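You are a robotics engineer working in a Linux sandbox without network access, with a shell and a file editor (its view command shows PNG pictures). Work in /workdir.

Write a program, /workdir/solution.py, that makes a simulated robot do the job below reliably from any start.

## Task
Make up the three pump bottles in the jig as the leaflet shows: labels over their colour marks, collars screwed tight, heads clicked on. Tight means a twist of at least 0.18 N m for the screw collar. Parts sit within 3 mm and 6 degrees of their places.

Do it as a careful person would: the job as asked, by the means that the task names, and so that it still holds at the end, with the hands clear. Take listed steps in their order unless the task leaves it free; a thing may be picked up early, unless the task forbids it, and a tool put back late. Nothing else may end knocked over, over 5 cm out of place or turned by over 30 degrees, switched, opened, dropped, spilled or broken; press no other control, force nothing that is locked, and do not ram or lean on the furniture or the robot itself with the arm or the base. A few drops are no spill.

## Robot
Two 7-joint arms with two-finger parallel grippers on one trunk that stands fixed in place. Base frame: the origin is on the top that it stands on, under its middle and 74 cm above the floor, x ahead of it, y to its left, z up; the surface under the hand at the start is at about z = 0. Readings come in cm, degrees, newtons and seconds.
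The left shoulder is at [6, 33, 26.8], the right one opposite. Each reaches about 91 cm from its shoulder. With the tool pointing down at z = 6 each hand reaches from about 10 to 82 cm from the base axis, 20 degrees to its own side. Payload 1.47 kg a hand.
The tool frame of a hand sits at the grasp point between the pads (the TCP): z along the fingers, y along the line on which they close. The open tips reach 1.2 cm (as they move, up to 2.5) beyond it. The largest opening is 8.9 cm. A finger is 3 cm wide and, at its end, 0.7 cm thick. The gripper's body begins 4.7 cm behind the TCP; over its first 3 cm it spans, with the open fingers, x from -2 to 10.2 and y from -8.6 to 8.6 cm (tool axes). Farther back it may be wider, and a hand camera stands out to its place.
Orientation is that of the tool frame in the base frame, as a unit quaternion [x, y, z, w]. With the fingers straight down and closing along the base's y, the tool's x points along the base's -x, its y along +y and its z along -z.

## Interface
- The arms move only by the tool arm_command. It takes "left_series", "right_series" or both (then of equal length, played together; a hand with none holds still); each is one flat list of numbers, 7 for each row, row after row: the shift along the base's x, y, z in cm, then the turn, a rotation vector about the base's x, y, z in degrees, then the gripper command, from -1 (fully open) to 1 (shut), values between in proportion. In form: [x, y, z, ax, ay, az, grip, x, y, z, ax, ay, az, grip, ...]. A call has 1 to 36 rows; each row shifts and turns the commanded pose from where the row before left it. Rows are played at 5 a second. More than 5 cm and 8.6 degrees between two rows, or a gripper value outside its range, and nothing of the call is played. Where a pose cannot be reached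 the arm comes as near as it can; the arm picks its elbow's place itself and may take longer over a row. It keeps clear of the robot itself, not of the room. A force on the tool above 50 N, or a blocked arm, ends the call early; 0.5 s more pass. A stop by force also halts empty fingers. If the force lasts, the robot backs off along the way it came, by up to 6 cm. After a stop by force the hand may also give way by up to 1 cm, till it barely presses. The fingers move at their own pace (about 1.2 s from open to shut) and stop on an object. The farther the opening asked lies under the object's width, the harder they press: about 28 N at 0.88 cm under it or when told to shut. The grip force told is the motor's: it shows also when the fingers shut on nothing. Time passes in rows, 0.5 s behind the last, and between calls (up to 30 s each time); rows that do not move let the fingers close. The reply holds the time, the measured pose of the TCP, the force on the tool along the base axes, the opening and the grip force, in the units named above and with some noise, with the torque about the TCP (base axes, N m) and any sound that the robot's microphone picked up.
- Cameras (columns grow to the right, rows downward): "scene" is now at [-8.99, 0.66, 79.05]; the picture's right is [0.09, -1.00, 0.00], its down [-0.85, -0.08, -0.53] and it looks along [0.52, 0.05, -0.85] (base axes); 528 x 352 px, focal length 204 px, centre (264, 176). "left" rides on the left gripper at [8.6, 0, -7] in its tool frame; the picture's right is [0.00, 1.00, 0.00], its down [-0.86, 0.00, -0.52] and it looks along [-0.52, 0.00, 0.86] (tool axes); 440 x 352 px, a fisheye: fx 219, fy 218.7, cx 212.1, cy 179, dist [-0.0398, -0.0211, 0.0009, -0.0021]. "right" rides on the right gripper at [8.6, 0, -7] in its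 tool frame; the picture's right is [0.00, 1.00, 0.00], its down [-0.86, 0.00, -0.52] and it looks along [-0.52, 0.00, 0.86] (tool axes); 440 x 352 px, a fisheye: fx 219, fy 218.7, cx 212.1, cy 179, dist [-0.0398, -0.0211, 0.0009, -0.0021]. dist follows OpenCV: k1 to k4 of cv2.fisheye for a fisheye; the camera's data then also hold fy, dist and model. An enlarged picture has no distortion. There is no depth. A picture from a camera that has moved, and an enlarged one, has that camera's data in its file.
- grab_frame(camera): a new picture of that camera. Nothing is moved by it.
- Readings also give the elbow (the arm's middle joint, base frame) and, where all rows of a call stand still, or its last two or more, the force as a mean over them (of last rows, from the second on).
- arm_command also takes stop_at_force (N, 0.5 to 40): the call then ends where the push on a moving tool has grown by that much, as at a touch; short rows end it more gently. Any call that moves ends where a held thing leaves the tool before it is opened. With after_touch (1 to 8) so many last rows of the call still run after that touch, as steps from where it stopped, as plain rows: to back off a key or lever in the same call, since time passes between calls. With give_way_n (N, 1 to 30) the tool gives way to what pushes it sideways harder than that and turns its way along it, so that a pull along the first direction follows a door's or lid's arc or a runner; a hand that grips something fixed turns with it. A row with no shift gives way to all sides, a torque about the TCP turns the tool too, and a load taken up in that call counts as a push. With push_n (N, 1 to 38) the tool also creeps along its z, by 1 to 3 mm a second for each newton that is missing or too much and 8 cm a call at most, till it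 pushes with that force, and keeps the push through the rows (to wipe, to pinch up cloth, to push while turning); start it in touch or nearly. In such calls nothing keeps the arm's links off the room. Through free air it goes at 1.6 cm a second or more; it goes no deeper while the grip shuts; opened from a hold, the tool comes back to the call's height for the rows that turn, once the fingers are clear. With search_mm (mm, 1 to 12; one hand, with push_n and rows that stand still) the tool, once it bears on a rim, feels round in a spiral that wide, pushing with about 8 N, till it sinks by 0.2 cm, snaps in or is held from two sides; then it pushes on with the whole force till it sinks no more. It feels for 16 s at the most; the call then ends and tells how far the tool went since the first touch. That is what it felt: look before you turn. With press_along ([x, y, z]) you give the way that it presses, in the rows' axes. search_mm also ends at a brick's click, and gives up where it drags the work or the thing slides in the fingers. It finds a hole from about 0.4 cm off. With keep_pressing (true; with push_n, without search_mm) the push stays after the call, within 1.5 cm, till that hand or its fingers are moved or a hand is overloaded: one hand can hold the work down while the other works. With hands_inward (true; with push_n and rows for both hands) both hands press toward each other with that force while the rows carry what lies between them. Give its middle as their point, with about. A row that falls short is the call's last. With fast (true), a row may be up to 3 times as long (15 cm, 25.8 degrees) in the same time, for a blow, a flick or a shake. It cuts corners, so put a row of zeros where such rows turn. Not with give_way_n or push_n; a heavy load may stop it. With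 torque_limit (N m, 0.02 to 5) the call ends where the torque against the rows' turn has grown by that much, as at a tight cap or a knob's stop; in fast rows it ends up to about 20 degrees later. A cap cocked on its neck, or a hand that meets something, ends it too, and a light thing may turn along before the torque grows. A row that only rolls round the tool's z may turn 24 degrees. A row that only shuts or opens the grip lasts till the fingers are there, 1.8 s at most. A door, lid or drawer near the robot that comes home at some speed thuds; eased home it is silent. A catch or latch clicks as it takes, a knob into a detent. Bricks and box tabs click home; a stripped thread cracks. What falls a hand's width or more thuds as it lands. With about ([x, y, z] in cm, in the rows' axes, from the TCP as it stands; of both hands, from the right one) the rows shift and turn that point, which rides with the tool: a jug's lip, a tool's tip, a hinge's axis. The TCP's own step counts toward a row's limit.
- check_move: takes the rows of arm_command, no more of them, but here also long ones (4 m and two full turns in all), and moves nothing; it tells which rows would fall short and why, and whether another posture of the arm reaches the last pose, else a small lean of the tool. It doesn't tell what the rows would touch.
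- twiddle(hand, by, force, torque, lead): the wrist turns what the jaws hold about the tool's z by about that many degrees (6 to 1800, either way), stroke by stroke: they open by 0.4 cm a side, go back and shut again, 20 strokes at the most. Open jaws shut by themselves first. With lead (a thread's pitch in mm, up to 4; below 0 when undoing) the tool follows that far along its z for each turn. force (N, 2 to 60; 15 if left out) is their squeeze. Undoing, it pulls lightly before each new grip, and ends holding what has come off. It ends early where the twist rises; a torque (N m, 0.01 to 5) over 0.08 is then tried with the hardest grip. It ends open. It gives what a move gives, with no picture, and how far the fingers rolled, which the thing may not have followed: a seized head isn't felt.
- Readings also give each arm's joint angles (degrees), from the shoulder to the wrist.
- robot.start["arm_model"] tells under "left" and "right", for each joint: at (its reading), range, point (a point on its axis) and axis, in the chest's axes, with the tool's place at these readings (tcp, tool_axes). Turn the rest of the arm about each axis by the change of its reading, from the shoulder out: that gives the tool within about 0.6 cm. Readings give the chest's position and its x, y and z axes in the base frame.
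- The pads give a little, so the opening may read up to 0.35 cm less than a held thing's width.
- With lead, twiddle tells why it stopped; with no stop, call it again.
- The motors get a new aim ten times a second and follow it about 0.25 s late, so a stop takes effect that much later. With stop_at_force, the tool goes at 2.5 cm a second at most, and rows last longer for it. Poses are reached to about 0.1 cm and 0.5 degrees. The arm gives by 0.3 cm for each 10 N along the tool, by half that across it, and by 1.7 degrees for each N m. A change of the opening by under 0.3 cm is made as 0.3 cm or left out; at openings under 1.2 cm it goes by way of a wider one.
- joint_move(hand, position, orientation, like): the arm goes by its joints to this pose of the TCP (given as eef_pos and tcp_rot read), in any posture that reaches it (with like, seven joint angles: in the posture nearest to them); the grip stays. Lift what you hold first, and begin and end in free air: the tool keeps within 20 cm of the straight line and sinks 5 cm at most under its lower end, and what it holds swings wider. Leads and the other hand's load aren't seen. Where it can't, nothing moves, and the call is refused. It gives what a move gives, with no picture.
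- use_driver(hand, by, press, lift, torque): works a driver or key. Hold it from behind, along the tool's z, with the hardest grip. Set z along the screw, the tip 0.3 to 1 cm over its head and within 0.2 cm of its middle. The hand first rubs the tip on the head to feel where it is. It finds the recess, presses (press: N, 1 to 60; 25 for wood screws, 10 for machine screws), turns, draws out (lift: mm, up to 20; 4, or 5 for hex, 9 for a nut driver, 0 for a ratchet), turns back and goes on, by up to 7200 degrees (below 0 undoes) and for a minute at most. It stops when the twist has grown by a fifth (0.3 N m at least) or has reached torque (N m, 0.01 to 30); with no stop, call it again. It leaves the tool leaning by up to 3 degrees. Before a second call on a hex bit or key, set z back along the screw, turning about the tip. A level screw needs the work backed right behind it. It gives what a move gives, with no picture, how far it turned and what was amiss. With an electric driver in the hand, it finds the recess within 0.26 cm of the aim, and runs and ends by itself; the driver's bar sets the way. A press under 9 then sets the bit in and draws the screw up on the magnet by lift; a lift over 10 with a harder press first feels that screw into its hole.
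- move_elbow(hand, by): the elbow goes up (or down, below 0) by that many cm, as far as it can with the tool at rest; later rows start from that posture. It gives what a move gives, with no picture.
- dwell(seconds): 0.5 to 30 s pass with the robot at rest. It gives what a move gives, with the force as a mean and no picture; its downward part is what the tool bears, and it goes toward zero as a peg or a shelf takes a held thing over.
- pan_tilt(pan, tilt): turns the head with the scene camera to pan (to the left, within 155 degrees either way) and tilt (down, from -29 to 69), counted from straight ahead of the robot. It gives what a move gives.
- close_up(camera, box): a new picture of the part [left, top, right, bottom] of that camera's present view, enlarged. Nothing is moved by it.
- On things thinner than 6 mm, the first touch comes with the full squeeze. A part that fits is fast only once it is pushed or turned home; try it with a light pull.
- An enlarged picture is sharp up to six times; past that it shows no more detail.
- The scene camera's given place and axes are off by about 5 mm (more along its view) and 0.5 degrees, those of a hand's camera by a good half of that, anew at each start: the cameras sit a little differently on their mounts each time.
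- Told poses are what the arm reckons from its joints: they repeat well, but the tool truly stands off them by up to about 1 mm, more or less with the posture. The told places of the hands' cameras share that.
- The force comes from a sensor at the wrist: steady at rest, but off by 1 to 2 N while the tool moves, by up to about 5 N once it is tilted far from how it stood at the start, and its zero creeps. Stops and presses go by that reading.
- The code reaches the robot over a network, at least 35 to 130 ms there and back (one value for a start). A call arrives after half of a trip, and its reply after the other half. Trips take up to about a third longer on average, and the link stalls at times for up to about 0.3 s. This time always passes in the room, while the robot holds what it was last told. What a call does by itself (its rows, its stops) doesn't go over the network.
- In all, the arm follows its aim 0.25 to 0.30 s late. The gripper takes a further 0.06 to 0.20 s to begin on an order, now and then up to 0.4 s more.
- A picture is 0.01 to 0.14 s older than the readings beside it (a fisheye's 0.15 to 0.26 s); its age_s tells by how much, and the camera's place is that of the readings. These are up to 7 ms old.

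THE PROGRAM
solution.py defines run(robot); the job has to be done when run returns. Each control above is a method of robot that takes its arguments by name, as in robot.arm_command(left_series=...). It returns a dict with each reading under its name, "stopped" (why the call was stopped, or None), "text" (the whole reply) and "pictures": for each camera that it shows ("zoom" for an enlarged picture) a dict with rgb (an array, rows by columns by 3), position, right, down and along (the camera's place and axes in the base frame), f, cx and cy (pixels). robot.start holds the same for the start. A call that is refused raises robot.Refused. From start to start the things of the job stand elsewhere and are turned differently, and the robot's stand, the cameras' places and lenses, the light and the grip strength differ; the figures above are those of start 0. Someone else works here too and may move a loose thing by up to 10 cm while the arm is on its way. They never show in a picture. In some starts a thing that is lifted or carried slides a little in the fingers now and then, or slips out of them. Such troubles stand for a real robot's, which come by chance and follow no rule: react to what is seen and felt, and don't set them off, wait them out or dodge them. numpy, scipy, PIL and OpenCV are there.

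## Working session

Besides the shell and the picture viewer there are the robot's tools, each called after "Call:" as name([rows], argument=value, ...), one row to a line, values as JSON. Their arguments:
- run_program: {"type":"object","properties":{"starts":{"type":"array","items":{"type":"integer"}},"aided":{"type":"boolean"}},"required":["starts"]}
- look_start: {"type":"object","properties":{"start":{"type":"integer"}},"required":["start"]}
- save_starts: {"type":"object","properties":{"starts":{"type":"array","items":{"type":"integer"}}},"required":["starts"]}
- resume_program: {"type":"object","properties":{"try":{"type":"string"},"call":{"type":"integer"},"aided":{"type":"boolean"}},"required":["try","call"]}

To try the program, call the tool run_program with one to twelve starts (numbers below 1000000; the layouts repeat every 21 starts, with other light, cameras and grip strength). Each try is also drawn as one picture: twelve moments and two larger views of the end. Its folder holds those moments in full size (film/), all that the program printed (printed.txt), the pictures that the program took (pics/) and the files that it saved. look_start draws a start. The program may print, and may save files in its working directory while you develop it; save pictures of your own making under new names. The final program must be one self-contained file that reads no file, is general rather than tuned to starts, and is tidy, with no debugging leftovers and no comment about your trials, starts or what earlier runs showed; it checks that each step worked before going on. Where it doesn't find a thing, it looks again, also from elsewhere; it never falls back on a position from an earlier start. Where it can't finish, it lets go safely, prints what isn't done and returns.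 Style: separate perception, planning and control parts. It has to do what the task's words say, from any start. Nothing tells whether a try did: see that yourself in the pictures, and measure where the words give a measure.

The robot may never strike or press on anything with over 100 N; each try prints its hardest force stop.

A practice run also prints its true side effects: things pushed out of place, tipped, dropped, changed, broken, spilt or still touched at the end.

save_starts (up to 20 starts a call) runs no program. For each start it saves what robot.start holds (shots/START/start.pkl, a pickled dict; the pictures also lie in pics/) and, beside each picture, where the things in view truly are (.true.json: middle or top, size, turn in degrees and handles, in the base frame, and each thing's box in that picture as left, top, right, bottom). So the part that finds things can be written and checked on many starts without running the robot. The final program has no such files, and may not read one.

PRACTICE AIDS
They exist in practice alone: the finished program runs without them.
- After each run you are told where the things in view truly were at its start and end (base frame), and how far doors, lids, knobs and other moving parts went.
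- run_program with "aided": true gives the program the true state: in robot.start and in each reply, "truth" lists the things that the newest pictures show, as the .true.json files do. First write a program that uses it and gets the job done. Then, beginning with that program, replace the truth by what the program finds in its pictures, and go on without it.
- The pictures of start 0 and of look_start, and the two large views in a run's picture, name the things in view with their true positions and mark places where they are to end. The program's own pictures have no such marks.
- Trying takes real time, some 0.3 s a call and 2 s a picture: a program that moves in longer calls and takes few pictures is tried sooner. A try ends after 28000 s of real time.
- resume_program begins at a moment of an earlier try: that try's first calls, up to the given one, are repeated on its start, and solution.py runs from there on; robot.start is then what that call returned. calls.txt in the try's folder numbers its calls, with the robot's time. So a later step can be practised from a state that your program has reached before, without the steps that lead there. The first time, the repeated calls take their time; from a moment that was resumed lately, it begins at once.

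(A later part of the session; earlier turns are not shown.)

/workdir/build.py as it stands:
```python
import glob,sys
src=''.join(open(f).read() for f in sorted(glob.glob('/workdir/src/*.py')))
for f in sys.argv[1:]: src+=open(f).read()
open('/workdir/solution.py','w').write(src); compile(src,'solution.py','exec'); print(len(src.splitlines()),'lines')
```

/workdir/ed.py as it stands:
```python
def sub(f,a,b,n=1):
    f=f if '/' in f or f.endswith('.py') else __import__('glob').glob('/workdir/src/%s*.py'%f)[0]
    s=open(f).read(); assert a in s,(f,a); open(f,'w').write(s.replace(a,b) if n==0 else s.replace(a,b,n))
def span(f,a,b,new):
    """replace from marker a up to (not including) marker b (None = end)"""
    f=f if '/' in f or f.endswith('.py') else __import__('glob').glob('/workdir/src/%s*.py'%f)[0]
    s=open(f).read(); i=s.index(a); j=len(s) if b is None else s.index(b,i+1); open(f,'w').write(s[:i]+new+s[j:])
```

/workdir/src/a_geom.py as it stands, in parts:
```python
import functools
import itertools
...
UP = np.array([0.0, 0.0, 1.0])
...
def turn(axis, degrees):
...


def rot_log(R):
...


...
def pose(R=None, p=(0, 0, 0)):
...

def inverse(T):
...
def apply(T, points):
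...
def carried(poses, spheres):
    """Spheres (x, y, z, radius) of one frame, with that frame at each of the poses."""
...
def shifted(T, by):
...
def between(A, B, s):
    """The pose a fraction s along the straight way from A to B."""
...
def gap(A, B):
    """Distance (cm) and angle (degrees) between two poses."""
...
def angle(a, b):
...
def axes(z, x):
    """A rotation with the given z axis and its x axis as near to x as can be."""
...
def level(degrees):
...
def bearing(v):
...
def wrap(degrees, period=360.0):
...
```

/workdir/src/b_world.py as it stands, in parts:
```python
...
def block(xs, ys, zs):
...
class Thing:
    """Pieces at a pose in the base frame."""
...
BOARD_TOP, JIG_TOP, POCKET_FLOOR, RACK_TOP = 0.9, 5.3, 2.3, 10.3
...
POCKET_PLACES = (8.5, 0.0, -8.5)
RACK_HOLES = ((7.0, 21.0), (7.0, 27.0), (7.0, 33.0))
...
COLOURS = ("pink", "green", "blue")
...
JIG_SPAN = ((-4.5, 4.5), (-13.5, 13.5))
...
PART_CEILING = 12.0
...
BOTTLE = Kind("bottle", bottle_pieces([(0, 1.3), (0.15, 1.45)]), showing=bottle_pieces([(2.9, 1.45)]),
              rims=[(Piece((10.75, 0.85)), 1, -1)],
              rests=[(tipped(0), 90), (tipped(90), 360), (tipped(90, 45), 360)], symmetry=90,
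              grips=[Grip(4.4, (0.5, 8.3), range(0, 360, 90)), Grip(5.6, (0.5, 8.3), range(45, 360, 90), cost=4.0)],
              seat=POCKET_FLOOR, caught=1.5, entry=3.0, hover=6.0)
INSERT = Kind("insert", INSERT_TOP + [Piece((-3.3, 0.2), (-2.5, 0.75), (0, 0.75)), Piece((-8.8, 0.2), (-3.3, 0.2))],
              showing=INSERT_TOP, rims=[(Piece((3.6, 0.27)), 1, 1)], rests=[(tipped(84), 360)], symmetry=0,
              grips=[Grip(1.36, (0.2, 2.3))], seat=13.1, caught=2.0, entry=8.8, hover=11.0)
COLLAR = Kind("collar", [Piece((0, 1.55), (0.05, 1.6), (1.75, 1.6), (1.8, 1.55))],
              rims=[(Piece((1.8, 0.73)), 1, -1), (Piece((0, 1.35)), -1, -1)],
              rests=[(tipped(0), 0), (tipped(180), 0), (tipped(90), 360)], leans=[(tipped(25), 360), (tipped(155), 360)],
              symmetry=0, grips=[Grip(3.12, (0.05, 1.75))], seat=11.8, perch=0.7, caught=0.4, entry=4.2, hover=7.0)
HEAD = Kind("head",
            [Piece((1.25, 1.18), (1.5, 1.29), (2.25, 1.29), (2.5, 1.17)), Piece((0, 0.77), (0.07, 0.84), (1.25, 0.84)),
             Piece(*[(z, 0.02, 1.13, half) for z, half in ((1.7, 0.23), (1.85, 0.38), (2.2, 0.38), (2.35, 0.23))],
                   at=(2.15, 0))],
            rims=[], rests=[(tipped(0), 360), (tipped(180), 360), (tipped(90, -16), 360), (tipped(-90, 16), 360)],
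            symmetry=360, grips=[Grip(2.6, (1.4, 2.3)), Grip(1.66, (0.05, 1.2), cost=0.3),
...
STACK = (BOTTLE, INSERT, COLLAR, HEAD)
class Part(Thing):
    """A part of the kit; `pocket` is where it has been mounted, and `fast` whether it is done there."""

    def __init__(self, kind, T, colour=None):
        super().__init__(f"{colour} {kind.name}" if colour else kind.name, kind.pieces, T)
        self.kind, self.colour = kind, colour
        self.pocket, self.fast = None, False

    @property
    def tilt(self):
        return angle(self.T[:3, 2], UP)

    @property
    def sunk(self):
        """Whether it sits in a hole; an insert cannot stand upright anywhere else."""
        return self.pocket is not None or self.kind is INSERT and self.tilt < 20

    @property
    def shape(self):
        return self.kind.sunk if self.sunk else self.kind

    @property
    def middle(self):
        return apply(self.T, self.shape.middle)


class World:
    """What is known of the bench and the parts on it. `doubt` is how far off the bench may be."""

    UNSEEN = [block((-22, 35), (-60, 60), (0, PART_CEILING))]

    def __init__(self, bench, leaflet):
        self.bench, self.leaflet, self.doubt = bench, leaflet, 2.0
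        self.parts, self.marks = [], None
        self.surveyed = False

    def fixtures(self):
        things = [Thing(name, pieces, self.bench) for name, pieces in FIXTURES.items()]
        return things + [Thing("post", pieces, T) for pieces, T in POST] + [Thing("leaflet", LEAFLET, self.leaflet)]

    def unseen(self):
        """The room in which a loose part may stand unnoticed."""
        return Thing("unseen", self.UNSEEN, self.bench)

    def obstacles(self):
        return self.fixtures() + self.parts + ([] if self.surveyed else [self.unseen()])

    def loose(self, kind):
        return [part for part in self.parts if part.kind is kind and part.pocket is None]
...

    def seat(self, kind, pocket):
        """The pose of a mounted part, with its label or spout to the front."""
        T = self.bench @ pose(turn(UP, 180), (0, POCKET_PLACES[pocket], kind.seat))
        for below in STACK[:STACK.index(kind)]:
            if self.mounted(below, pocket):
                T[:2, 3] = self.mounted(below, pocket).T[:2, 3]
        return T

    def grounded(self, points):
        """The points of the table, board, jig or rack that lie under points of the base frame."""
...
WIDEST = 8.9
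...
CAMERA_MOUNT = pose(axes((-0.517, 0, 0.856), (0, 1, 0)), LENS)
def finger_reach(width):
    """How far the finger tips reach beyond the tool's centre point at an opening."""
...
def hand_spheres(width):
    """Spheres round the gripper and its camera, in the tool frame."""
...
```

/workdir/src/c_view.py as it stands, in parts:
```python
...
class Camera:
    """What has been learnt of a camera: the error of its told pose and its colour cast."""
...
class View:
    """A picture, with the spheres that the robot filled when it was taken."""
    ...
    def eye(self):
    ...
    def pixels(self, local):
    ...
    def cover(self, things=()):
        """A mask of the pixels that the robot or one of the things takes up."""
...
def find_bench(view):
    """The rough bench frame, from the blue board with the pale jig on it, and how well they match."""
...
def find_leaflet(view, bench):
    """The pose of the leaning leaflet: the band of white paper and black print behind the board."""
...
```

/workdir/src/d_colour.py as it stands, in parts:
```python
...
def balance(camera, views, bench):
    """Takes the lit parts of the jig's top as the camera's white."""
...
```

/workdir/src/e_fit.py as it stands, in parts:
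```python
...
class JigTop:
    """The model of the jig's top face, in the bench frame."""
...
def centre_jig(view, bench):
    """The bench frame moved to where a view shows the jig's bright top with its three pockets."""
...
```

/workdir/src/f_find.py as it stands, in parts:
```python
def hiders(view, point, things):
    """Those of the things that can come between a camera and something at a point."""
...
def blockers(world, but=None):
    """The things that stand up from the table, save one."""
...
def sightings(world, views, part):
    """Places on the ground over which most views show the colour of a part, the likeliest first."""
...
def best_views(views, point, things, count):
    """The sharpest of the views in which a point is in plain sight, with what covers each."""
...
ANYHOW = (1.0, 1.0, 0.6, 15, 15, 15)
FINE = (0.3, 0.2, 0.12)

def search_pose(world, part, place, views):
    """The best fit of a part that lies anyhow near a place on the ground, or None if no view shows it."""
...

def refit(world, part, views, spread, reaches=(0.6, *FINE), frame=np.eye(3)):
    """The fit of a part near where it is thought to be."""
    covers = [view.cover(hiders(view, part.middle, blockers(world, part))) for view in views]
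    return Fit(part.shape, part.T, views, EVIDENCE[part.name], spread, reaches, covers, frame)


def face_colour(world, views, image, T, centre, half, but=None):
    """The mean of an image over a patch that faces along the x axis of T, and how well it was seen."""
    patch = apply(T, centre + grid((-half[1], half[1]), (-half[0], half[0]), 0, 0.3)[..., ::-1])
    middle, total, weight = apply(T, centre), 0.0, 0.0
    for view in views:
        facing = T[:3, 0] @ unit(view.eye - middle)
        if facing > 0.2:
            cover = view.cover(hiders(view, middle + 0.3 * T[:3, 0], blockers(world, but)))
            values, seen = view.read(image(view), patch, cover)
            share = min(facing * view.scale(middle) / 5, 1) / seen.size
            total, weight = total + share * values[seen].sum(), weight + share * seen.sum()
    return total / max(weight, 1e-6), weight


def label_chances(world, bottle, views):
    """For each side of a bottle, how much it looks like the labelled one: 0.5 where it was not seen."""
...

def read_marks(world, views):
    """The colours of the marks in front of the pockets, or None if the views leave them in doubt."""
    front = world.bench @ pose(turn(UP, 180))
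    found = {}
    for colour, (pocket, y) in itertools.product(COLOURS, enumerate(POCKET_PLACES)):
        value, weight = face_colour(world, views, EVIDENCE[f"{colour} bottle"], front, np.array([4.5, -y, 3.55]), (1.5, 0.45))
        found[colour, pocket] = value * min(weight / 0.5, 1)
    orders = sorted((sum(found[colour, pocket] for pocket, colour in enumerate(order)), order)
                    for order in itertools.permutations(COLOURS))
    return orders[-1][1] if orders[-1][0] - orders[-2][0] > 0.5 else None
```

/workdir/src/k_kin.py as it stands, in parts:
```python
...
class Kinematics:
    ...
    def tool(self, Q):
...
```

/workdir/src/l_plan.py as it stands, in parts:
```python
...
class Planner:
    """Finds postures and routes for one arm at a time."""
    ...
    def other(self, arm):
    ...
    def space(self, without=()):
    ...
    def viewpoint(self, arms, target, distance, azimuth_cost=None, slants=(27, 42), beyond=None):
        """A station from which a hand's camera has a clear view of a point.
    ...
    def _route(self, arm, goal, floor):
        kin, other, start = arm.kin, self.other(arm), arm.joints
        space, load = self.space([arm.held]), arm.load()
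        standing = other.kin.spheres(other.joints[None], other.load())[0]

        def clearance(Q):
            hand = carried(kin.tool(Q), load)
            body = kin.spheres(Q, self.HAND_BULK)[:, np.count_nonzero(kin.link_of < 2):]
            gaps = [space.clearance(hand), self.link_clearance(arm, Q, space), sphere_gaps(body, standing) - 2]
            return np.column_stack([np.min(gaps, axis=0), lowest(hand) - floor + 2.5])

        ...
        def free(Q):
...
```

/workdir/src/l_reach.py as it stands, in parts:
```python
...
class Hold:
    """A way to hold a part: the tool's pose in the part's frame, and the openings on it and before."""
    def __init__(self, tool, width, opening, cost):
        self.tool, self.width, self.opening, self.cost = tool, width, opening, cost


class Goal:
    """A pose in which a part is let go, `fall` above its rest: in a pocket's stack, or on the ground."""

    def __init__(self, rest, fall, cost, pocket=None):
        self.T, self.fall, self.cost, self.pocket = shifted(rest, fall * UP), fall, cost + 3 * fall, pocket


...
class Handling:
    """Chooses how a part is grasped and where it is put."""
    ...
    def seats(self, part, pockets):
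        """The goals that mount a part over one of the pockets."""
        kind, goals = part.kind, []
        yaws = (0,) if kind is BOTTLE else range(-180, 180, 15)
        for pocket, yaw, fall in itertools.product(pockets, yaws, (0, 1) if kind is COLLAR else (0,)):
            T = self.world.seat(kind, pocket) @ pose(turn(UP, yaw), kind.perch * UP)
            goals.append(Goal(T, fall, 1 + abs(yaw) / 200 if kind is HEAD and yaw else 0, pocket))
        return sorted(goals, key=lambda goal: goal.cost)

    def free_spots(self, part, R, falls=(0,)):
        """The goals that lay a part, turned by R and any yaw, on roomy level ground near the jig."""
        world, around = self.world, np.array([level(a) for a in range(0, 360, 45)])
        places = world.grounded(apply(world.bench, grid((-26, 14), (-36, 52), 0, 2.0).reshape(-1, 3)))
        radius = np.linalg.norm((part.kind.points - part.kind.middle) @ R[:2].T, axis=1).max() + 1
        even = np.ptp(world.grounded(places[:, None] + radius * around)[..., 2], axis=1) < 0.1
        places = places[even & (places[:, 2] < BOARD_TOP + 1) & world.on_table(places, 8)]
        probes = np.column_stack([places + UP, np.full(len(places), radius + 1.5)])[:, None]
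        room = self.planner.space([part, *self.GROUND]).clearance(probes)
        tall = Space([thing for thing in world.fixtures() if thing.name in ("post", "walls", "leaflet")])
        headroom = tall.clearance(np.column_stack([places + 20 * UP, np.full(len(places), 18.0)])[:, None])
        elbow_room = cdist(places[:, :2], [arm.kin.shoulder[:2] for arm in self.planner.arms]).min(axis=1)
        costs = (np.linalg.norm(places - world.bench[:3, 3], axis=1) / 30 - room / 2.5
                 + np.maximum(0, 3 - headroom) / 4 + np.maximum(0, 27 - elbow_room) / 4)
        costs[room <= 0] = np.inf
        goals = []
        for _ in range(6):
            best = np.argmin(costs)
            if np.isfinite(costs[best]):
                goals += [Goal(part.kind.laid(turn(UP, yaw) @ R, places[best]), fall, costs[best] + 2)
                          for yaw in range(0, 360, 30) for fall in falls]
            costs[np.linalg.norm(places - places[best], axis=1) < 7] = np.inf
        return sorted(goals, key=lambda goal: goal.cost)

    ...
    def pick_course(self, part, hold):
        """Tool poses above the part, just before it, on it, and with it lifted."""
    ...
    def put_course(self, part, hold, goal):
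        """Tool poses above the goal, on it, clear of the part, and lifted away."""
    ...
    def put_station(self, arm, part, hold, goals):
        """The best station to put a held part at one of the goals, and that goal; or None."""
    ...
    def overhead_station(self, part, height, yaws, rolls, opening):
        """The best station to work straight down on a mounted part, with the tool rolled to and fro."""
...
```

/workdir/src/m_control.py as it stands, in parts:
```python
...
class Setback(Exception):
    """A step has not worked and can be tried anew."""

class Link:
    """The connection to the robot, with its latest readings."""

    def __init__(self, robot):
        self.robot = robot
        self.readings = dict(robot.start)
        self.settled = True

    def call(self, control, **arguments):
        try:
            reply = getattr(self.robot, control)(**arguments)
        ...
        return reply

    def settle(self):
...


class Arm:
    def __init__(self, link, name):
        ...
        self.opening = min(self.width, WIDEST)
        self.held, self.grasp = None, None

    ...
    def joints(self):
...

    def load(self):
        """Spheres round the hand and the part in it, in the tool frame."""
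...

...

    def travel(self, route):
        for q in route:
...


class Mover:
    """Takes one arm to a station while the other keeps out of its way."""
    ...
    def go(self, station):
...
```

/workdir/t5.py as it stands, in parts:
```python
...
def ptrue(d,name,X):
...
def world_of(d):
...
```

```bash
cd /workdir; python3 - <<'E'
from ed import *
# world
span('b_','    UNSEEN = [','    def fixtures','''    UNSEEN = [block((-22, 35), (-60, 60), (0, PART_CEILING))]

    def __init__(self, bench, leaflet):
        self.bench, self.leaflet, self.doubt = bench, leaflet, 2.0
        self.parts, self.marks = [], None
        self.surveyed, self.last_seen = False, None

''')
sub('b_','''    def seat(self, kind, pocket):
        """The pose of a mounted part, with its label or spout to the front."""
        T = self.bench @ pose(turn(UP, 180), (0, POCKET_PLACES[pocket], kind.seat))
        for below in STACK[:STACK.index(kind)]:
            if self.mounted(below, pocket):
                T[:2, 3] = self.mounted(below, pocket).T[:2, 3]
        return T
''','''    def under(self, kind, pocket):
        """The part onto which one of this kind goes; None for a bottle or where it is not there yet."""
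        return None if kind is BOTTLE else self.mounted(STACK[STACK.index(kind) - 1], pocket)

    def vacant(self, part):
        """The pockets that are ready for a part."""
        pockets = [pocket for pocket in range(len(POCKET_PLACES)) if not self.mounted(part.kind, pocket)]
        if part.kind is BOTTLE:
            return [pocket for pocket in pockets if self.marks[pocket] == part.colour]
        return [pocket for pocket in pockets if self.under(part.kind, pocket) and self.under(part.kind, pocket).fast]

    def missing(self):
        """Stand-ins for the parts whose places are not known."""
        names = collections.Counter(part.name for part in self.parts)
        kit = [Part(kind, pose(), colour if kind is BOTTLE else None) for kind in STACK for colour in COLOURS]
        return [part for k, part in enumerate(kit) if sum(p.name == part.name for p in kit[:k + 1]) > names[part.name]]

    def lose(self, part, place):
        """Notes that a part has to be looked for, first near a place."""
        self.parts = [p for p in self.parts if p is not part]
        self.surveyed, self.last_seen = False, place

    def seat(self, kind, pocket):
        """The pose of a mounted part, with its label or spout to the front."""
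        T = self.bench @ pose(turn(UP, 180), (0, POCKET_PLACES[pocket], kind.seat))
        if self.under(kind, pocket):
            T[:2, 3] = self.under(kind, pocket).middle[:2]
        return T
''')
sub('a_','import functools','import collections\nimport functools')
# control
span('m_','    def load(self)','    def travel','''    @property
    def holding(self):
        """Whether the part that was taken is still between the fingers."""
        return self.held is not None and self.width > self.hold.width - 0.55

    @property
    def held_pose(self):
        return self.tool @ inverse(self.hold.tool)

    def load(self):
        """Spheres round the hand and the part in it, in the tool frame."""
        spheres = hand_spheres(self.width)
        if self.held is None:
            return spheres
        return np.vstack([spheres, carried(inverse(self.hold.tool), self.held.kind.spheres)])

    def play(self, rows, **options):
        grip = float(np.clip(1 - 2 * self.opening / WIDEST, -1, 1))
        series = [float(v) for row in rows for v in (*row, grip)]
        return self.link.call("arm_command", **{f"{self.name}_series": series}, **options)

    def set_opening(self, width):
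        self.opening = width
        self.play([np.zeros(6)])

    def _line(self, goal, step, **options):
        """Moves the tool straight toward a pose, `step` cm a row; returns why it was stopped, or None."""
        start = self.tool
        distance, degrees = gap(start, goal)
        count = max(1, math.ceil(max(distance / step, degrees / 6)))
        row = np.append(goal[:3, 3] - start[:3, 3], np.degrees(rot_log(goal[:3, :3] @ start[:3, :3].T))) / count
        for first in range(0, count, 36):
            stopped = self.play([row] * min(36, count - first), **options)["stopped"]
            if stopped:
                return stopped
        return None

    def move(self, goal, step=1.5):
        stopped = self._line(goal, step)
        if stopped:
            raise Setback(f"the {self.name} hand was {stopped}")

    def touch(self, goal, force, step=0.4):
        """Moves toward a pose till the push has grown by `force`; tells whether it has."""
        stopped = self._line(goal, step, stop_at_force=force)
        self.link.settle()
        if self.held and not self.holding:
            raise Setback(f"the {self.held.name} has left the fingers")
        return bool(stopped)

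    def place(self, goal, tolerance=0.04):
        """Brings the tool to a pose through free air and takes out what error is left."""
        for _ in range(4):
            self.move(goal)
            self.link.settle()
            distance, degrees = gap(self.tool, goal)
            if distance < tolerance and degrees < 0.3:
                return
        if distance > 0.2 or degrees > 1.5:
            raise Setback(f"the {self.name} hand stays {distance:.1f} cm and {degrees:.0f} degrees off its aim")

    def twiddle(self, degrees, torque, lead):
        """Turns what is between the fingers, stroke by stroke; tells whether the twist reached the torque."""
        reply = self.link.call("twiddle", hand=self.name, by=degrees, force=20, torque=torque, lead=lead)
        self.opening = self.width
        return "torque" in (reply["stopped"] or "")

''')
sub('m_','self.held, self.grasp = None, None','self.held, self.hold = None, None')
sub('l_plan','space, load = self.space([arm.held]), arm.load()','space, load = self.space(), arm.load()')
E
cat > src/p_eyes.py <<'E'


# ---------------------------------------------------------------------------------------------
# Looking: moves the cameras and keeps the world up to date.
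# ---------------------------------------------------------------------------------------------

class Cameras:
    """Takes pictures."""

    def __init__(self, link, arms):
        self.link, self.arms = link, {arm.name: arm for arm in arms}
        self.cameras = {name: Camera(name) for name in ("scene", *self.arms)}
        self.pictures = dict(link.readings["pictures"])

    def _view(self, name, picture):
        spheres = [arm.kin.spheres(arm.joints[None], hand_spheres(arm.width))[0] for arm in self.arms.values()]
        if name in self.arms:
            told = self.arms[name].tool @ CAMERA_MOUNT
        else:
            told = pose(axes(picture["along"], picture["right"]), picture["position"])
        return View(self.cameras[name], picture, told, np.vstack(spheres))

    def whole(self, name):
        self.link.settle()
        self.pictures[name] = self.link.call("grab_frame", camera=name)["pictures"][name]
        return self._view(name, self.pictures[name])

    def close(self, name, point, radius):
        """An enlarged picture of a ball of that radius round a point."""
        self.link.settle()
        frame = self._view(name, self.pictures[name])
        local = frame.local(point)
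        half = np.clip(frame.focal[0] * radius / np.linalg.norm(local), frame.size[0] / 12, frame.size[1] / 2 - 1)
        middle = np.clip(frame.pixels(local), half, frame.size - half)
        reply = self.link.call("close_up", camera=name, box=[*map(float, middle - half), *map(float, middle + half)])
        return self._view(name, reply["pictures"]["zoom"])

    def find_world(self):
        """A first rough world from the head's camera, which looks about if it has to."""
        for aim in (None, (0, 55), (25, 55), (-25, 55), (0, 40)):
            if aim:
                self.link.call("pan_tilt", pan=aim[0], tilt=aim[1])
            view = self.whole("scene")
            bench, score = find_bench(view)
            if score > 0.4:
                return World(bench, find_leaflet(view, bench))
        raise Stuck("the board with the jig is not to be seen")


def toward(azimuth):
    """Rates the sides from which a camera may look by their nearness to one side."""
    return lambda side: abs(wrap(side - azimuth)) / 30


def apart(azimuths):
    """Rates the sides from which a camera may look by how much they differ from some others."""
    return lambda side: sum(max(0, 110 - abs(wrap(side - azimuth))) / 25 for azimuth in azimuths)


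class Eyes:
    """Finds and measures things with the hands' cameras."""

    GLIMPSED, FOUND, SURE = 0.22, 0.33, 0.5
    # Places on the bench to look at, each with the side to look from.
    SWEEPS = (((3, 32, 0), (-8, 34, -90), (0, 30, 180), (-8, 0, 0), (3, 0, 180), (3, -32, 0), (-8, -34, 90), (0, -30, 180)),
              ((20, 34, 90), (0, 50, 0), (-25, 45, 0), (-24, 16, 60), (-24, -16, -60), (-22, -48, 45), (20, -32, -90),
               (10, -10, -90), (10, 10, 90)))

    def __init__(self, cameras, mover):
        self.cameras, self.mover = cameras, mover
        self.planner, self.world, self.arms = mover.planner, mover.planner.world, mover.planner.arms
        self.views = []

    def _go(self, target, distance, azimuth_cost, slants=(27, 42), beyond=None, arm=None):
        """Takes a hand's camera to a view of a point, if possible the nearer hand's; returns its arm."""
        arms = sorted(self.arms, key=lambda a: math.dist(a.kin.shoulder, target) - 10 * (a not in self.mover.resting))
        for chosen in [arm] * 2 if arm else arms * 2:
            station = self.planner.viewpoint([chosen], target, distance, azimuth_cost, slants, beyond)
            try:
                if station:
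                    self.mover.go(station)
                    return chosen
            except Setback as setback:
                print(f"Trying another viewpoint: {setback}.")
        raise Setback("no camera can be brought to look")

    def calibrate(self, arm):
        """Finds the jig and the errors of a hand's camera together, from views all round the jig."""
        world, camera, views = self.world, self.cameras.cameras[arm.name], []
        target = apply(world.bench, JigTop.middle)
        for side in (180, 90, 0, -90, 135, 45, -45, -135):
            self._go(target, 32, toward(bearing(arm.kin.shoulder - target) + side), (22, 35), arm=arm)
            views.append(self.cameras.close(arm.name, target, 15))
            self.views.append(self.cameras.whole(arm.name))
            if len(views) >= 4:
                fit = Fit(JigTop, centre_jig(views[-4], world.bench), views, None, (2, 2, 0.05, 0.05, 0.05, 3),
                          (1, 0.6, 0.3, 0.2, 0.15), cameras=[camera])
                if fit.score > self.SURE:
                    world.bench, world.doubt = fit.T, 0.0
                    return balance(camera, views, world.bench)
                camera.correction = np.eye(4)
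        raise Setback(f"the {arm.name} camera does not make out the jig")

    def read_marks(self):
        world, views = self.world, []
        target = apply(world.bench, (JIG_SPAN[0][0] - 1, 0, JIG_TOP - 1))
        for azimuth in (150, 210, 180, 120, 240):
            arm = self._go(target, 26, toward(azimuth), (45, 55))
            views.append(self.cameras.close(arm.name, target, 13))
            world.marks = read_marks(world, views)
            if world.marks:
                return
        raise Setback("the colour marks cannot be read")

    def survey(self):
        """Looks for the parts whose places are not known, till all are found or all places are searched."""
        world, views, ruled_out = self.world, self.views, []
        sweeps = [[(apply(world.bench, (x, y, 2)), side) for x, y, side in sweep] for sweep in self.SWEEPS]
        if world.last_seen is not None:
            sweeps.insert(0, [(world.grounded(world.last_seen) + 2 * UP, side) for side in (180, 60, -60)])
        self.views = []
        for sweep in sweeps:
            for target, side in sweep:
                views.append(self.cameras.whole(self._go(target, 40, toward(side), (15, 27)).name))
            for part in world.missing():
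                self._find(part, views, ruled_out)
            if not world.missing():
                break
        world.surveyed, world.last_seen = True, None

    def _find(self, part, views, ruled_out):
        """Adds a part to the world if the views, and where they leave doubt a closer look, show it."""
        for fit, pocket in candidates(self.world, part, views, ruled_out):
            part.T, part.pocket = fit.T, pocket
            if fit.score < self.GLIMPSED:
                return
            ruled_out.append((part.name, part.middle))
            if fit.score > self.SURE and pocket is None or self.locate(part):
                self.world.parts.append(part)
                return

    def _close_view(self, arm, part):
        return self.cameras.close(arm.name, part.middle, part.shape.size + 1.5)

    def locate(self, part):
        """Measures a part from near by, and a standing bottle's label too; tells whether it is there."""
        world, views, side, found = self.world, [], None, False
        while len(views) < (5 if found else 3):
            cost = apart([bearing(view.eye - part.middle) for view in views]) if side is None else toward(side)
            arm = self._go(part.middle, 18 + 1.3 * part.shape.size, cost, (27, 42) if side is None else (42, 55), part)
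            views.append(self._close_view(arm, part))
            if len(views) > 1:
                fit = measure(world, part, views[-3:])
                found = bool(fit) and fit.score > self.FOUND and min(fit.scores.values()) > self.GLIMPSED
            if found:
                part.T = fit.T
                if part.kind is not BOTTLE or part.tilt > 20 or turn_to_label(world, part, views):
                    break
                side = bearing(part.T[:3, 0])
        return found

    def confirm(self, arm, part):
        """Takes a last look at a part from the hand that is about to touch it."""
        spread = (0.3, 0.3, 0.05, 0.2, 0.2, 3)
        fit = refit(self.world, part, [self._close_view(arm, part)], spread)
        distance, degrees = gap(fit.T, part.T)
        print("confirm", part.name, round(fit.score, 2), fit.T[:3, 3] - part.T[:3, 3], round(degrees, 1), fit.T[:3, 3])  # DEV
        if fit.score < self.GLIMPSED or distance > 0.5:
            raise Setback(f"the {part.name} is not where it was")
        part.T = fit.T

    def measure_hold(self, arm):
        """Finds how the part now sits in the hand."""
        part, T = arm.held, arm.held_pose
        view = self.cameras.close(arm.name, apply(T, part.kind.middle), part.kind.size + 1.5)
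        if not arm.holding:
            raise Setback(f"the {part.name} has left the fingers")
        fit = fit_in_hand(part, T, view, arm.tool, arm.hold.width)
        D = inverse(arm.tool) @ fit.T @ arm.hold.tool; m = apply(inverse(arm.hold.tool), part.kind.middle); print("in hand", part.name, round(fit.score, 2), apply(D, m) - m, np.degrees(rot_log(D[:3, :3])))  # DEV
        if fit.score > self.GLIMPSED:
            arm.hold = arm.hold.moved(inverse(fit.T) @ arm.tool)

    def aim(self, arm, pocket):
        """The shift from where a held part's seat was thought to be to where its hand's camera sees it."""
        world, kind = self.world, arm.held.kind
        before, support = world.seat(kind, pocket)[:3, 3], world.under(kind, pocket)
        things, spread = [Thing(kind.name, kind.pieces, arm.held_pose)], (0.3, 0.3, 0.02, 0.1, 0.1, 3)
        if support:
            fit = refit(world, support, [self._close_view(arm, support)], spread, hidden_by=things)
            print("aim", support.name, round(fit.score, 2), fit.T[:3, 3] - support.T[:3, 3], fit.T[:3, 3])  # DEV
            if fit.score < self.GLIMPSED:
                support.fast = False
                raise Setback(f"the {support.name} is not to be seen in its place")
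            support.T = fit.T
            return world.seat(kind, pocket)[:3, 3] - before
        view = self.cameras.close(arm.name, before + kind.entry * UP, 9)
        fit = Fit(JigTop, world.bench, [view], None, spread, FINE, [view.cover(things + world.parts)])
        shift = apply(fit.T @ inverse(world.bench), before) - before
        print("aim jig", round(fit.score, 2), shift)  # DEV
        return shift * (1, 1, 0) * (fit.score > self.FOUND)

    def inspect(self, parts):
        """Measures mounted parts from two sides; those that are not there have to be looked for."""
        world, views = self.world, {part: [] for part in parts}
        target = np.mean([part.middle for part in parts], axis=0)
        for azimuth in (135, 225):
            arm = self._go(target - 3 * world.bench[:3, 0], 24, toward(azimuth), (45, 55))
            for part in parts:
                views[part].append(self._close_view(arm, part))
        for part in parts:
            fit = measure(world, part, views[part])
            print("inspect", part.name, part.pocket, round(fit.score, 2), fit.T[:3, 3] - world.seat(part.kind, part.pocket)[:3, 3], round(angle(fit.T[:3, 2], UP), 1), round(wrap(bearing(fit.T[:3, 0]) - 180), 1))  # DEV
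            if fit.score > self.FOUND:
                part.T = fit.T
                if part.kind is BOTTLE:
                    turn_to_label(world, part, views[part])
            elif not self.locate(part):
                world.lose(part, part.middle)
E
cat > src/q_skills.py <<'E'


# ---------------------------------------------------------------------------------------------
# Skills: the single steps of the job.
# ---------------------------------------------------------------------------------------------

def spiral(step, rings):
    """Level offsets round a point, the nearest first."""
    return [np.zeros(3)] + [ring * step * level(60 * k / ring) for ring in range(1, rings + 1) for k in range(6 * ring)]


class Skills:
    SQUEEZE = 0.95
    TIGHT, LEAD = 0.3, 3.0
    HARDEST_PRESS = 42.0

    def __init__(self, eyes, handling):
        self.eyes, self.handling = eyes, handling
        self.mover, self.world = eyes.mover, eyes.world

    def pick(self, part, station, hold):
        """Grasps a part and lifts it above the other parts."""
        arm, (high, ready, *_) = station.arm, station.poses
        self.mover.go(station)
        arm.set_opening(hold.opening)
        try:
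            self._approach(arm, ready, part)
            self.eyes.confirm(arm, part)
            _, ready, grasp, lifted = self.handling.pick_course(part, hold)
            arm.place(ready)
            self._approach(arm, grasp, part)
            self._grip(arm, hold.width, part)
        except Setback:
            arm.set_opening(hold.opening)
            arm.move(ready)
            arm.move(high)
            raise
        self.world.parts.remove(part)
        arm.held, arm.hold = part, hold
        arm.move(lifted)

    @staticmethod
    def _approach(arm, goal, part):
        if arm.touch(goal, 5, step=0.5):
            raise Setback(f"the hand met something on its way to the {part.name}")

    def _grip(self, arm, width, part):
        arm.set_opening(width - self.SQUEEZE)
        print("grip", part.name, width, arm.width)  # DEV
        if abs(arm.width - width) > 0.35:
            raise Setback(f"the fingers have not got the {part.name} as they should")

    def put(self, arm, goals):
        """Takes the held part to one of the goals and lets it go there."""
        part = arm.held
        self.eyes.measure_hold(arm)
        found = self.handling.put_station(arm, part, arm.hold, goals)
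        if not found:
            raise Setback(f"the {part.name} cannot be put down as it is held")
        station, goal = found
        self.mover.go(station)
        self.eyes.measure_hold(arm)
        if goal.pocket is not None:
            goal = goal.moved(self.eyes.aim(arm, goal.pocket))
        above, release, clear, away = self.handling.put_course(part, arm.hold, goal)
        if gap(release, station.poses[1])[1] > 8:
            raise Setback(f"the {part.name} has turned in the fingers")
        try:
            if goal.pocket is None:
                self._set_down(arm, above, release, goal)
            else:
                self._fit_on(arm, above, release, goal)
        except Setback:
            arm.move(shifted(arm.tool, (above[2, 3] - arm.tool[2, 3]) * UP))
            raise
        offset = arm.tool[:3, 3] - release[:3, 3]
        arm.set_opening(arm.hold.width + RELEASE)
        arm.held, part.T, part.pocket = None, goal.rest, goal.pocket
        part.fast = goal.pocket is not None and not part.kind.perch
        self.world.parts.append(part)
        arm.move(shifted(clear, offset), step=0.8)
        arm.move(shifted(away, offset))

    @staticmethod
    def _set_down(arm, above, release, goal):
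        arm.move(above)
        arm.move(shifted(release, 2 * UP))
        arm.touch(shifted(release, -0.5 * UP * (goal.fall == 0)), 4, step=0.25)
        print("set down", arm.tool[2, 3] - release[2, 3])  # DEV
        if arm.tool[2, 3] - release[2, 3] > 1.0:
            raise Setback(f"something is under the {arm.held.name}")

    @staticmethod
    def _fit_on(arm, above, release, goal):
        """Lowers the held part onto its seat; where it meets a rim, tries again a little to the side."""
        kind = arm.held.kind
        arm.move(above)
        height = max(kind.entry - goal.fall, 0) + 0.6
        for offset in spiral(0.15, 2):
            arm.place(shifted(release, offset + height * UP))
            bottom = shifted(release, offset - 0.3 * UP * (goal.fall == 0))
            for force in (3, 8):
                arm.touch(bottom, force, step=0.3)
                height = arm.tool[2, 3] - release[2, 3]
                print("fit", arm.held.name, offset[:2], force, round(height, 2), arm.force)  # DEV
                if height < kind.caught:
                    return
            height += 0.5
            arm.move(shifted(arm.tool, 0.5 * UP))
        raise Setback(f"the {arm.held.name} does not go into its place")

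    @contextlib.contextmanager
    def _over(self, part, depth, opening, yaws=range(0, 360, 15), rolls=()):
        """Brings a hand straight over a mounted part, and lifts it away afterwards.

        Yields the arm and the tool pose in which the finger tips are `depth` below the part's top.
        """
        height = part.T[2, 3] + part.kind.top - depth + finger_reach(opening)
        station = self.handling.overhead_station(part, height, yaws, rolls, opening)
        if not station:
            raise Setback(f"no hand can get over the {part.name}")
        arm, work = station.arm, station.poses[1].copy()
        self.mover.go(station)
        arm.set_opening(opening)
        self.eyes.confirm(arm, part)
        work[:2, 3] = part.T[:2, 3]
        try:
            arm.place(shifted(work, (depth + 1) * UP))
            yield arm, work
        finally:
            if abs(arm.opening - opening) > 0.3:
                arm.set_opening(opening)
            arm.move(shifted(arm.tool, 7 * UP))

    def screw(self, collar):
        """Turns a collar down till the twist tells that it is tight."""
        with self._over(collar, 1.35, COLLAR.width + 1.5, rolls=(125, 0, -125, 0)) as (arm, work):
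            self._approach(arm, work, collar)
            self._grip(arm, COLLAR.width, collar)
            arm.touch(shifted(work, -1.0 * UP), 4, step=0.2)
            print("collar touch", arm.tool[2, 3] - work[2, 3])  # DEV
            if not any(arm.twiddle(720, self.TIGHT, self.LEAD) for _ in range(3)):
                raise Setback("the collar does not get tight")
        collar.T[2, 3], collar.fast = self.world.seat(COLLAR, collar.pocket)[2, 3], True

    def press(self, head):
        """Pushes a head home with the tips of the shut fingers, till it clicks."""
        with self._over(head, 0, 0) as (arm, work):
            if not arm.touch(shifted(work, -1.0 * UP), 3, step=0.2):
                raise Setback("the head is not on its stem")
            print("head touch", arm.tool[2, 3] - work[2, 3])  # DEV
            unloaded, clicked, steps = arm.force[2], False, 0
            while not clicked and arm.force[2] - unloaded < self.HARDEST_PRESS and steps < 25:
                drift = np.clip(work[:2, 3] - arm.tool[:2, 3], -0.05, 0.05)
                reply = arm.play([(*drift, -0.18, 0, 0, 0), np.zeros(6), np.zeros(6)])
                clicked, steps = bool(reply.get("heard")), steps + 1
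                print("  press", arm.tool[:3, 3] - work[:3, 3], arm.force, reply.get("heard"))  # DEV
            arm.play([(0, 0, 0.36, 0, 0, 0)] * (steps // 2 + 2))
        head.T[2, 3], head.fast = self.world.seat(HEAD, head.pocket)[2, 3], True

    def turn_spout(self, head):
        """Turns a head that is home till its spout points to the front."""
        spout = bearing(head.T[:3, 0])
        front = bearing(self.world.seat(HEAD, head.pocket)[:3, 0])
        with self._over(head, 1.15, HEAD.width + 1.4, (spout, spout + 180), [wrap(front - spout)]) as (arm, work):
            self._approach(arm, work, head)
            self._grip(arm, HEAD.width, head)
            R = turn(UP, wrap(front - spout) + wrap(spout - bearing(head.T[:3, 0])))
            for share in (0.5, 1):
                arm.move(between(work, pose(R @ work[:3, :3], work[:3, 3]), share))
            arm.link.settle()
            head.T = pose(R @ head.T[:3, :3], head.T[:3, 3])
E
cat > src/r_job.py <<'E'


# ---------------------------------------------------------------------------------------------
# The job: the leaflet's steps in their order.
# ---------------------------------------------------------------------------------------------

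class Job:
    MOST_ROUNDS = 45
    SEATED, UPRIGHT, FACING = 0.25, 6.0, 3.0

    def __init__(self, robot):
        self.link = Link(robot)
        self.arms = [Arm(self.link, name) for name in ("left", "right")]
        cameras = Cameras(self.link, self.arms)
        self.world = cameras.find_world()
        planner = Planner(self.world, self.arms)
        self.mover, self.handling = Mover(planner), Handling(planner)
        self.eyes = Eyes(cameras, self.mover)
        self.skills = Skills(self.eyes, self.handling)
        self.goals = []

    def attempt(self, step, *arguments, tries=3):
        """Repeats a step till it goes through without a setback."""
        for _ in range(tries):
            try:
                return step(*arguments)
            except Setback as setback:
                self.recover(setback)
        raise Stuck("a step keeps failing")

    def recover(self, setback):
        print(f"Setback: {setback}.")
        self.link.call("dwell", seconds=1.0)
        for arm in self.arms:
            if arm.held and not arm.holding:
                self.world.lose(arm.held, apply(arm.held_pose, arm.held.kind.middle))
                arm.held = None

    def do(self):
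        for arm in self.arms:
            self.attempt(self.eyes.calibrate, arm)
        self.attempt(self.eyes.read_marks)
        for kind in STACK:
            for _ in range(self.MOST_ROUNDS):
                if self.attempt(self.advance, kind, tries=8):
                    break
            else:
                raise Stuck(f"the {kind.name}s do not get done")
            print(f"The {kind.name}s are done.")

    def advance(self, kind):
        """Takes the next step with the parts of one kind; tells whether nothing is left to do."""
        world = self.world
        holder = next((arm for arm in self.arms if arm.held), None)
        mounted = [part for part in world.parts if part.kind is kind and part.pocket is not None]
        wanted = [part for part in world.loose(kind) if world.vacant(part)]
        if holder:
            self.deliver(holder)
        elif not world.surveyed:
            self.eyes.survey()
        elif not all(part.fast for part in mounted):
            self.fasten(next(part for part in mounted if not part.fast))
        elif wanted:
            self.fetch(wanted)
        else:
            return self.check(mounted)
        return False

    def fetch(self, parts):
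        """Picks up one of the parts, those that lie awkwardly first, while most pockets are free."""
        for part in sorted(parts, key=lambda part: (part.tilt < 35, -part.middle[1])):
            if not self.eyes.locate(part):
                self.world.lose(part, part.middle)
                raise Setback(f"the {part.name} is no longer where it was")
            plan = self.handling.plan(part, self.world.vacant(part))
            if plan:
                station, hold, self.goals = plan
                print("plan", part.name, part.T[:3, 3], round(part.tilt), station.arm.name, "cost %.1f w %.1f pitch %.0f" % (station.cost, hold.width, angle(hold.tool[:3, 2], -UP)), "mount" if self.goals[0].pocket is not None else "stage")  # DEV
                return self.skills.pick(part, station, hold)
        raise Setback(f"no {parts[0].kind.name} can be grasped")

    def deliver(self, arm):
        self.skills.put(arm, self.goals)

    def fasten(self, part):
        if part.kind is COLLAR:
            self.skills.screw(part)
        elif part.kind is HEAD:
            self.skills.press(part)
        part.fast = True

    def check(self, parts):
        """Looks whether mounted parts sit as they should, and has those that do not done again."""
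        self.eyes.inspect(parts)
        good = self.world.surveyed
        for part in parts:
            seat = self.world.seat(part.kind, part.pocket)
            askew = abs(wrap(bearing(part.T[:3, 0]) - bearing(seat[:3, 0])))
            if part not in self.world.parts:
                continue
            if part.T[2, 3] - seat[2, 3] > self.SEATED or part.tilt > self.UPRIGHT or part.kind is BOTTLE and askew > 45:
                print(f"The {part.name} does not sit right.")
                part.fast, good = False, False
                if not part.kind.perch:
                    part.pocket = None
            elif part.kind is HEAD and askew > self.FACING:
                self.skills.turn_spout(part)
                good = False
        return good

    def withdraw(self):
        for arm in self.arms:
            self.attempt(self.mover.park, arm)


def run(robot):
    job = Job(robot)
    try:
        job.do()
    except Stuck as reason:
        print(f"Giving up: {reason}.")
    job.withdraw()
E
python3 - <<'E'
from ed import *
sub('a_','import collections\n','import collections\nimport contextlib\n')
sub('m_','''class Link:''','''class Stuck(Exception):
    """The job cannot go on."""


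class Link:''')
sub('l_reach','''        self.tool, self.width, self.opening, self.cost = tool, width, opening, cost
''','''        self.tool, self.width, self.opening, self.cost = tool, width, opening, cost

    def moved(self, tool):
        return Hold(tool, self.width, self.opening, self.cost)
''')
sub('l_reach','''        self.T, self.fall, self.cost, self.pocket = shifted(rest, fall * UP), fall, cost + 3 * fall, pocket
''','''        self.rest, self.fall, self.cost, self.pocket = rest, fall, cost, pocket
        self.T = shifted(rest, fall * UP)

    def moved(self, shift):
        return Goal(shifted(self.rest, shift), self.fall, self.cost, self.pocket)
''')
sub('l_reach','Goal(T, fall, 1 + abs(yaw) / 200 if kind is HEAD and yaw else 0, pocket)','Goal(T, fall, 1 + abs(yaw) / 200 if kind is HEAD and yaw else 3 * fall, pocket)')
sub('l_reach','fall, costs[best] + 2)','fall, costs[best] + 2 + 3 * fall)')
span('f_','def refit','def face_colour','''def refit(world, part, views, spread, reaches=(0.6, *FINE), hidden_by=()):
    """The fit of a part near where it is thought to be."""
    covers = [view.cover([*hiders(view, part.middle, blockers(world, part)), *hidden_by]) for view in views]
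    return Fit(part.shape, part.T, views, EVIDENCE[part.name], spread, reaches, covers)


def measure(world, part, views):
    """The best fit of a part in close views of it, or None."""
    if part.sunk:
        return refit(world, part, views, SUNK, (1.0, 0.6, *FINE))
    return search_pose(world, part, world.grounded(part.middle), views)


def candidates(world, part, views, ruled_out):
    """Fits of a missing part to some views, the best first, each with the pocket that it would be in."""
    def fresh(point, others):
        return all(math.dist(point[:2], other[:2]) > 1.5 for other in others)

    kind, found = part.kind, []
    taken = [p.middle for p in world.parts if p.name == part.name] + [place for name, place in ruled_out if name == part.name]
    holes = [(shifted(world.seat(kind, pocket), kind.perch * UP), pocket) for pocket in world.vacant(part)]
    if kind is INSERT:
        holes += [(world.bench @ pose(None, (*hole, RACK_TOP)), None) for hole in RACK_HOLES]
    for part.T, part.pocket in holes:
        if fresh(part.middle, taken):
            near, _ = best_views(views, part.middle, blockers(world), 4)
            found.append((refit(world, part, near, (0.3, 0.3, 0.1, 1, 1, 30)), part.pocket))
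    part.pocket = None
    for place in [place for place in sightings(world, views, part) if fresh(place, taken)][:3]:
        if not any(fit.score > 0.5 for fit, _ in found):
            fit = search_pose(world, part, place, views)
            found += [(fit, None)] if fit and fresh(apply(fit.T, kind.middle), taken) else []
    return sorted(found, key=lambda item: -item[0].score)


def fit_in_hand(part, T, view, tool, width):
    """The fit of a part that was at T and may have slid or swung between the pads since."""
    pads, fits = tool @ pose(None, (0, 0, finger_reach(width) - 0.8)), []
    for swing in (0, -8, 8, -20, 20):
        guess = pads @ pose(turn((0, 1, 0), swing)) @ inverse(pads) @ T
        fits.append(Fit(part.kind, guess, [view], EVIDENCE[part.name], IN_HAND, (0.9, 0.5, *FINE), frame=tool[:3, :3]))
    best = max(fits, key=lambda fit: fit.score)
    return best if best.score > fits[0].score + 0.05 else fits[0]


''')
sub('f_','FINE = (','''SUNK = (0.5, 0.5, 0.5, 3, 3, 15)
IN_HAND = (0.4, 0.03, 0.3, 0.3, 8, 1.5)
FINE = (''')
sub('f_','''def read_marks''','''def turn_to_label(world, bottle, views):
    """Turns a bottle's frame to the side that most likely bears the label; tells whether that is certain."""
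    chances = label_chances(world, bottle, views)
    bottle.T = bottle.T @ pose(turn(UP, 90 * np.argmax(chances)))
    second, best = np.sort(chances)[-2:]
    print("label", bottle.name, chances)  # DEV
    return best > 0.7 and best - second > 0.15


def read_marks''')
E
cat > dev.py <<'E'


import pickle as _pickle, time as _time, traceback as _tb
np.set_printoptions(precision=2, suppress=True, linewidth=170)
def _pack(r):
    r = dict(r)
    if r.get('pictures'):
        r['pictures'] = {k: dict(p, rgb=cv2.imencode('.png', np.ascontiguousarray(p['rgb']))[1].tobytes()) for k, p in r['pictures'].items()}
    return r
class Recorder:
    n = 0; t = 0
    def __init__(s, robot):
        s.robot = robot; s.start = robot.start; s.Refused = robot.Refused
        s.write(('start', {}, _pack(robot.start)))
    def write(s, e):
        with open('log.pkl', 'ab') as f: _pickle.dump(e, f)
    def note(s, *a): s.write(('note', a, None))
    def __getattr__(s, name):
        def f(**kw):
            Recorder.n += 1
            try: r = getattr(s.robot, name)(**kw)
            except s.Refused as e:
                s.write((name, kw, str(e))); print('   REFUSED', name, e); raise
            Recorder.t = r.get('time', Recorder.t)
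            if r.get('heard') or r.get('stopped') and 'as was asked' not in r['stopped']: print('   ##', name, r.get('stopped'), r.get('heard'))
            if name == 'twiddle': print('   twiddle', [k for k in r['text'].split('\n') if k.startswith(('fingers', 'strokes'))], r[kw['hand'] + '_eef_pos'])
            s.write((name, kw, _pack(r))); return r
        return f
_print = print
def print(*a):
    with open('log.txt', 'a') as f: _print(Recorder.n, round(Recorder.t), *a, file=f)
_run = run
def run(robot):
    t0 = _time.time()
    try: _run(Recorder(robot))
    except Exception: print(_tb.format_exc()); _print('CRASH')
    print('end real %.0f cpu %.0f' % (_time.time() - t0, _time.process_time()))
E
python3 build.py dev.py
cat > t14.py <<'E'
# candidates on survey datasets
from t5 import *
import builtins
for r in RUNS[int(sys.argv[1]):int(sys.argv[2])]:
    d=load(r); W=world_of(d); W.marks=COLOURS; V=d.sel('jig',zoom=False)+d.sel('survey',zoom=False); out=[]; ro=[]; t0=time.time()
    for p in W.missing():
        c=candidates(W,p,V,ro); p.T,p.pocket=c[0][0].T,c[0][1]; _,e=ptrue(d,p.name,p.middle); W.parts.append(p)
        out.append('%s:%s%s'%(p.name[0],'/'.join('%.2f'%f.score for f,_ in c),'!!' if e>1.5 else ''))
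    print(r[4:],' '.join(out),'%.0fs'%(time.time()-t0))
E
(python3 t14.py 0 4 > v/o1.txt 2>&1 &  python3 t14.py 4 8 > v/o2.txt 2>&1; wait); cat v/o1.txt v/o2.txt | cut -c1-250
```

```text
2340 lines
start1 p:0.73/0.01 g:0.61/0.00 b:0.57/0.03 i:0.78/0.76/0.75 i:0.76/0.75 i:0.75 c:0.64 c:0.65 c:0.70 h:0.57 h:0.56 h:0.68 9s
start5 p:0.74/0.03 g:0.39/0.00 b:0.60/0.03 i:0.69/0.67/0.63 i:0.67/0.63 i:0.63 c:0.65 c:0.73 c:0.69 h:0.66 h:0.63 h:0.53 9s
start13 p:0.69/0.01 g:0.67/0.00 b:0.68/0.00 i:0.71/0.70/0.70 i:0.70/0.70 i:0.70 c:0.74 c:0.79 c:0.69 h:0.77 h:0.70 h:0.63 9s
start14 p:0.48/0.00 g:0.50/0.50/0.00 b:0.54/0.00 i:0.73/0.71/0.70 i:0.71/0.70 i:0.70 c:0.68 c:0.69 c:0.72 h:0.60 h:0.65 h:0.49/0.21/0.19 11s
start0 p:0.73/0.00 g:0.53/0.00 b:0.60/0.01 i:0.69/0.65/0.64 i:0.65/0.64 i:0.64 c:0.66 c:0.62 c:0.65 h:0.52 h:0.48/0.45/0.23 h:0.45/0.23/0.15 11s
start2 p:0.65/0.01 g:0.53/0.00 b:0.60/0.02 i:0.73/0.71/0.65 i:0.71/0.65 i:0.65 c:0.71 c:0.72 c:0.71 h:0.63 h:0.63 h:0.50 9s
start3 p:0.74/0.01 g:0.54/0.00 b:0.61/0.02 i:0.67/0.63/0.62 i:0.63/0.62 i:0.62 c:0.70 c:0.73 c:0.60 h:0.78 h:0.59 h:0.59 9s
start4 p:0.67/0.00 g:0.61/0.00 b:0.62/0.00 i:0.69/0.69/0.65 i:0.69/0.65 i:0.65 c:0.63 c:0.60 c:0.67 h:0.62 h:0.64 h:0.54/0.20 10s
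```

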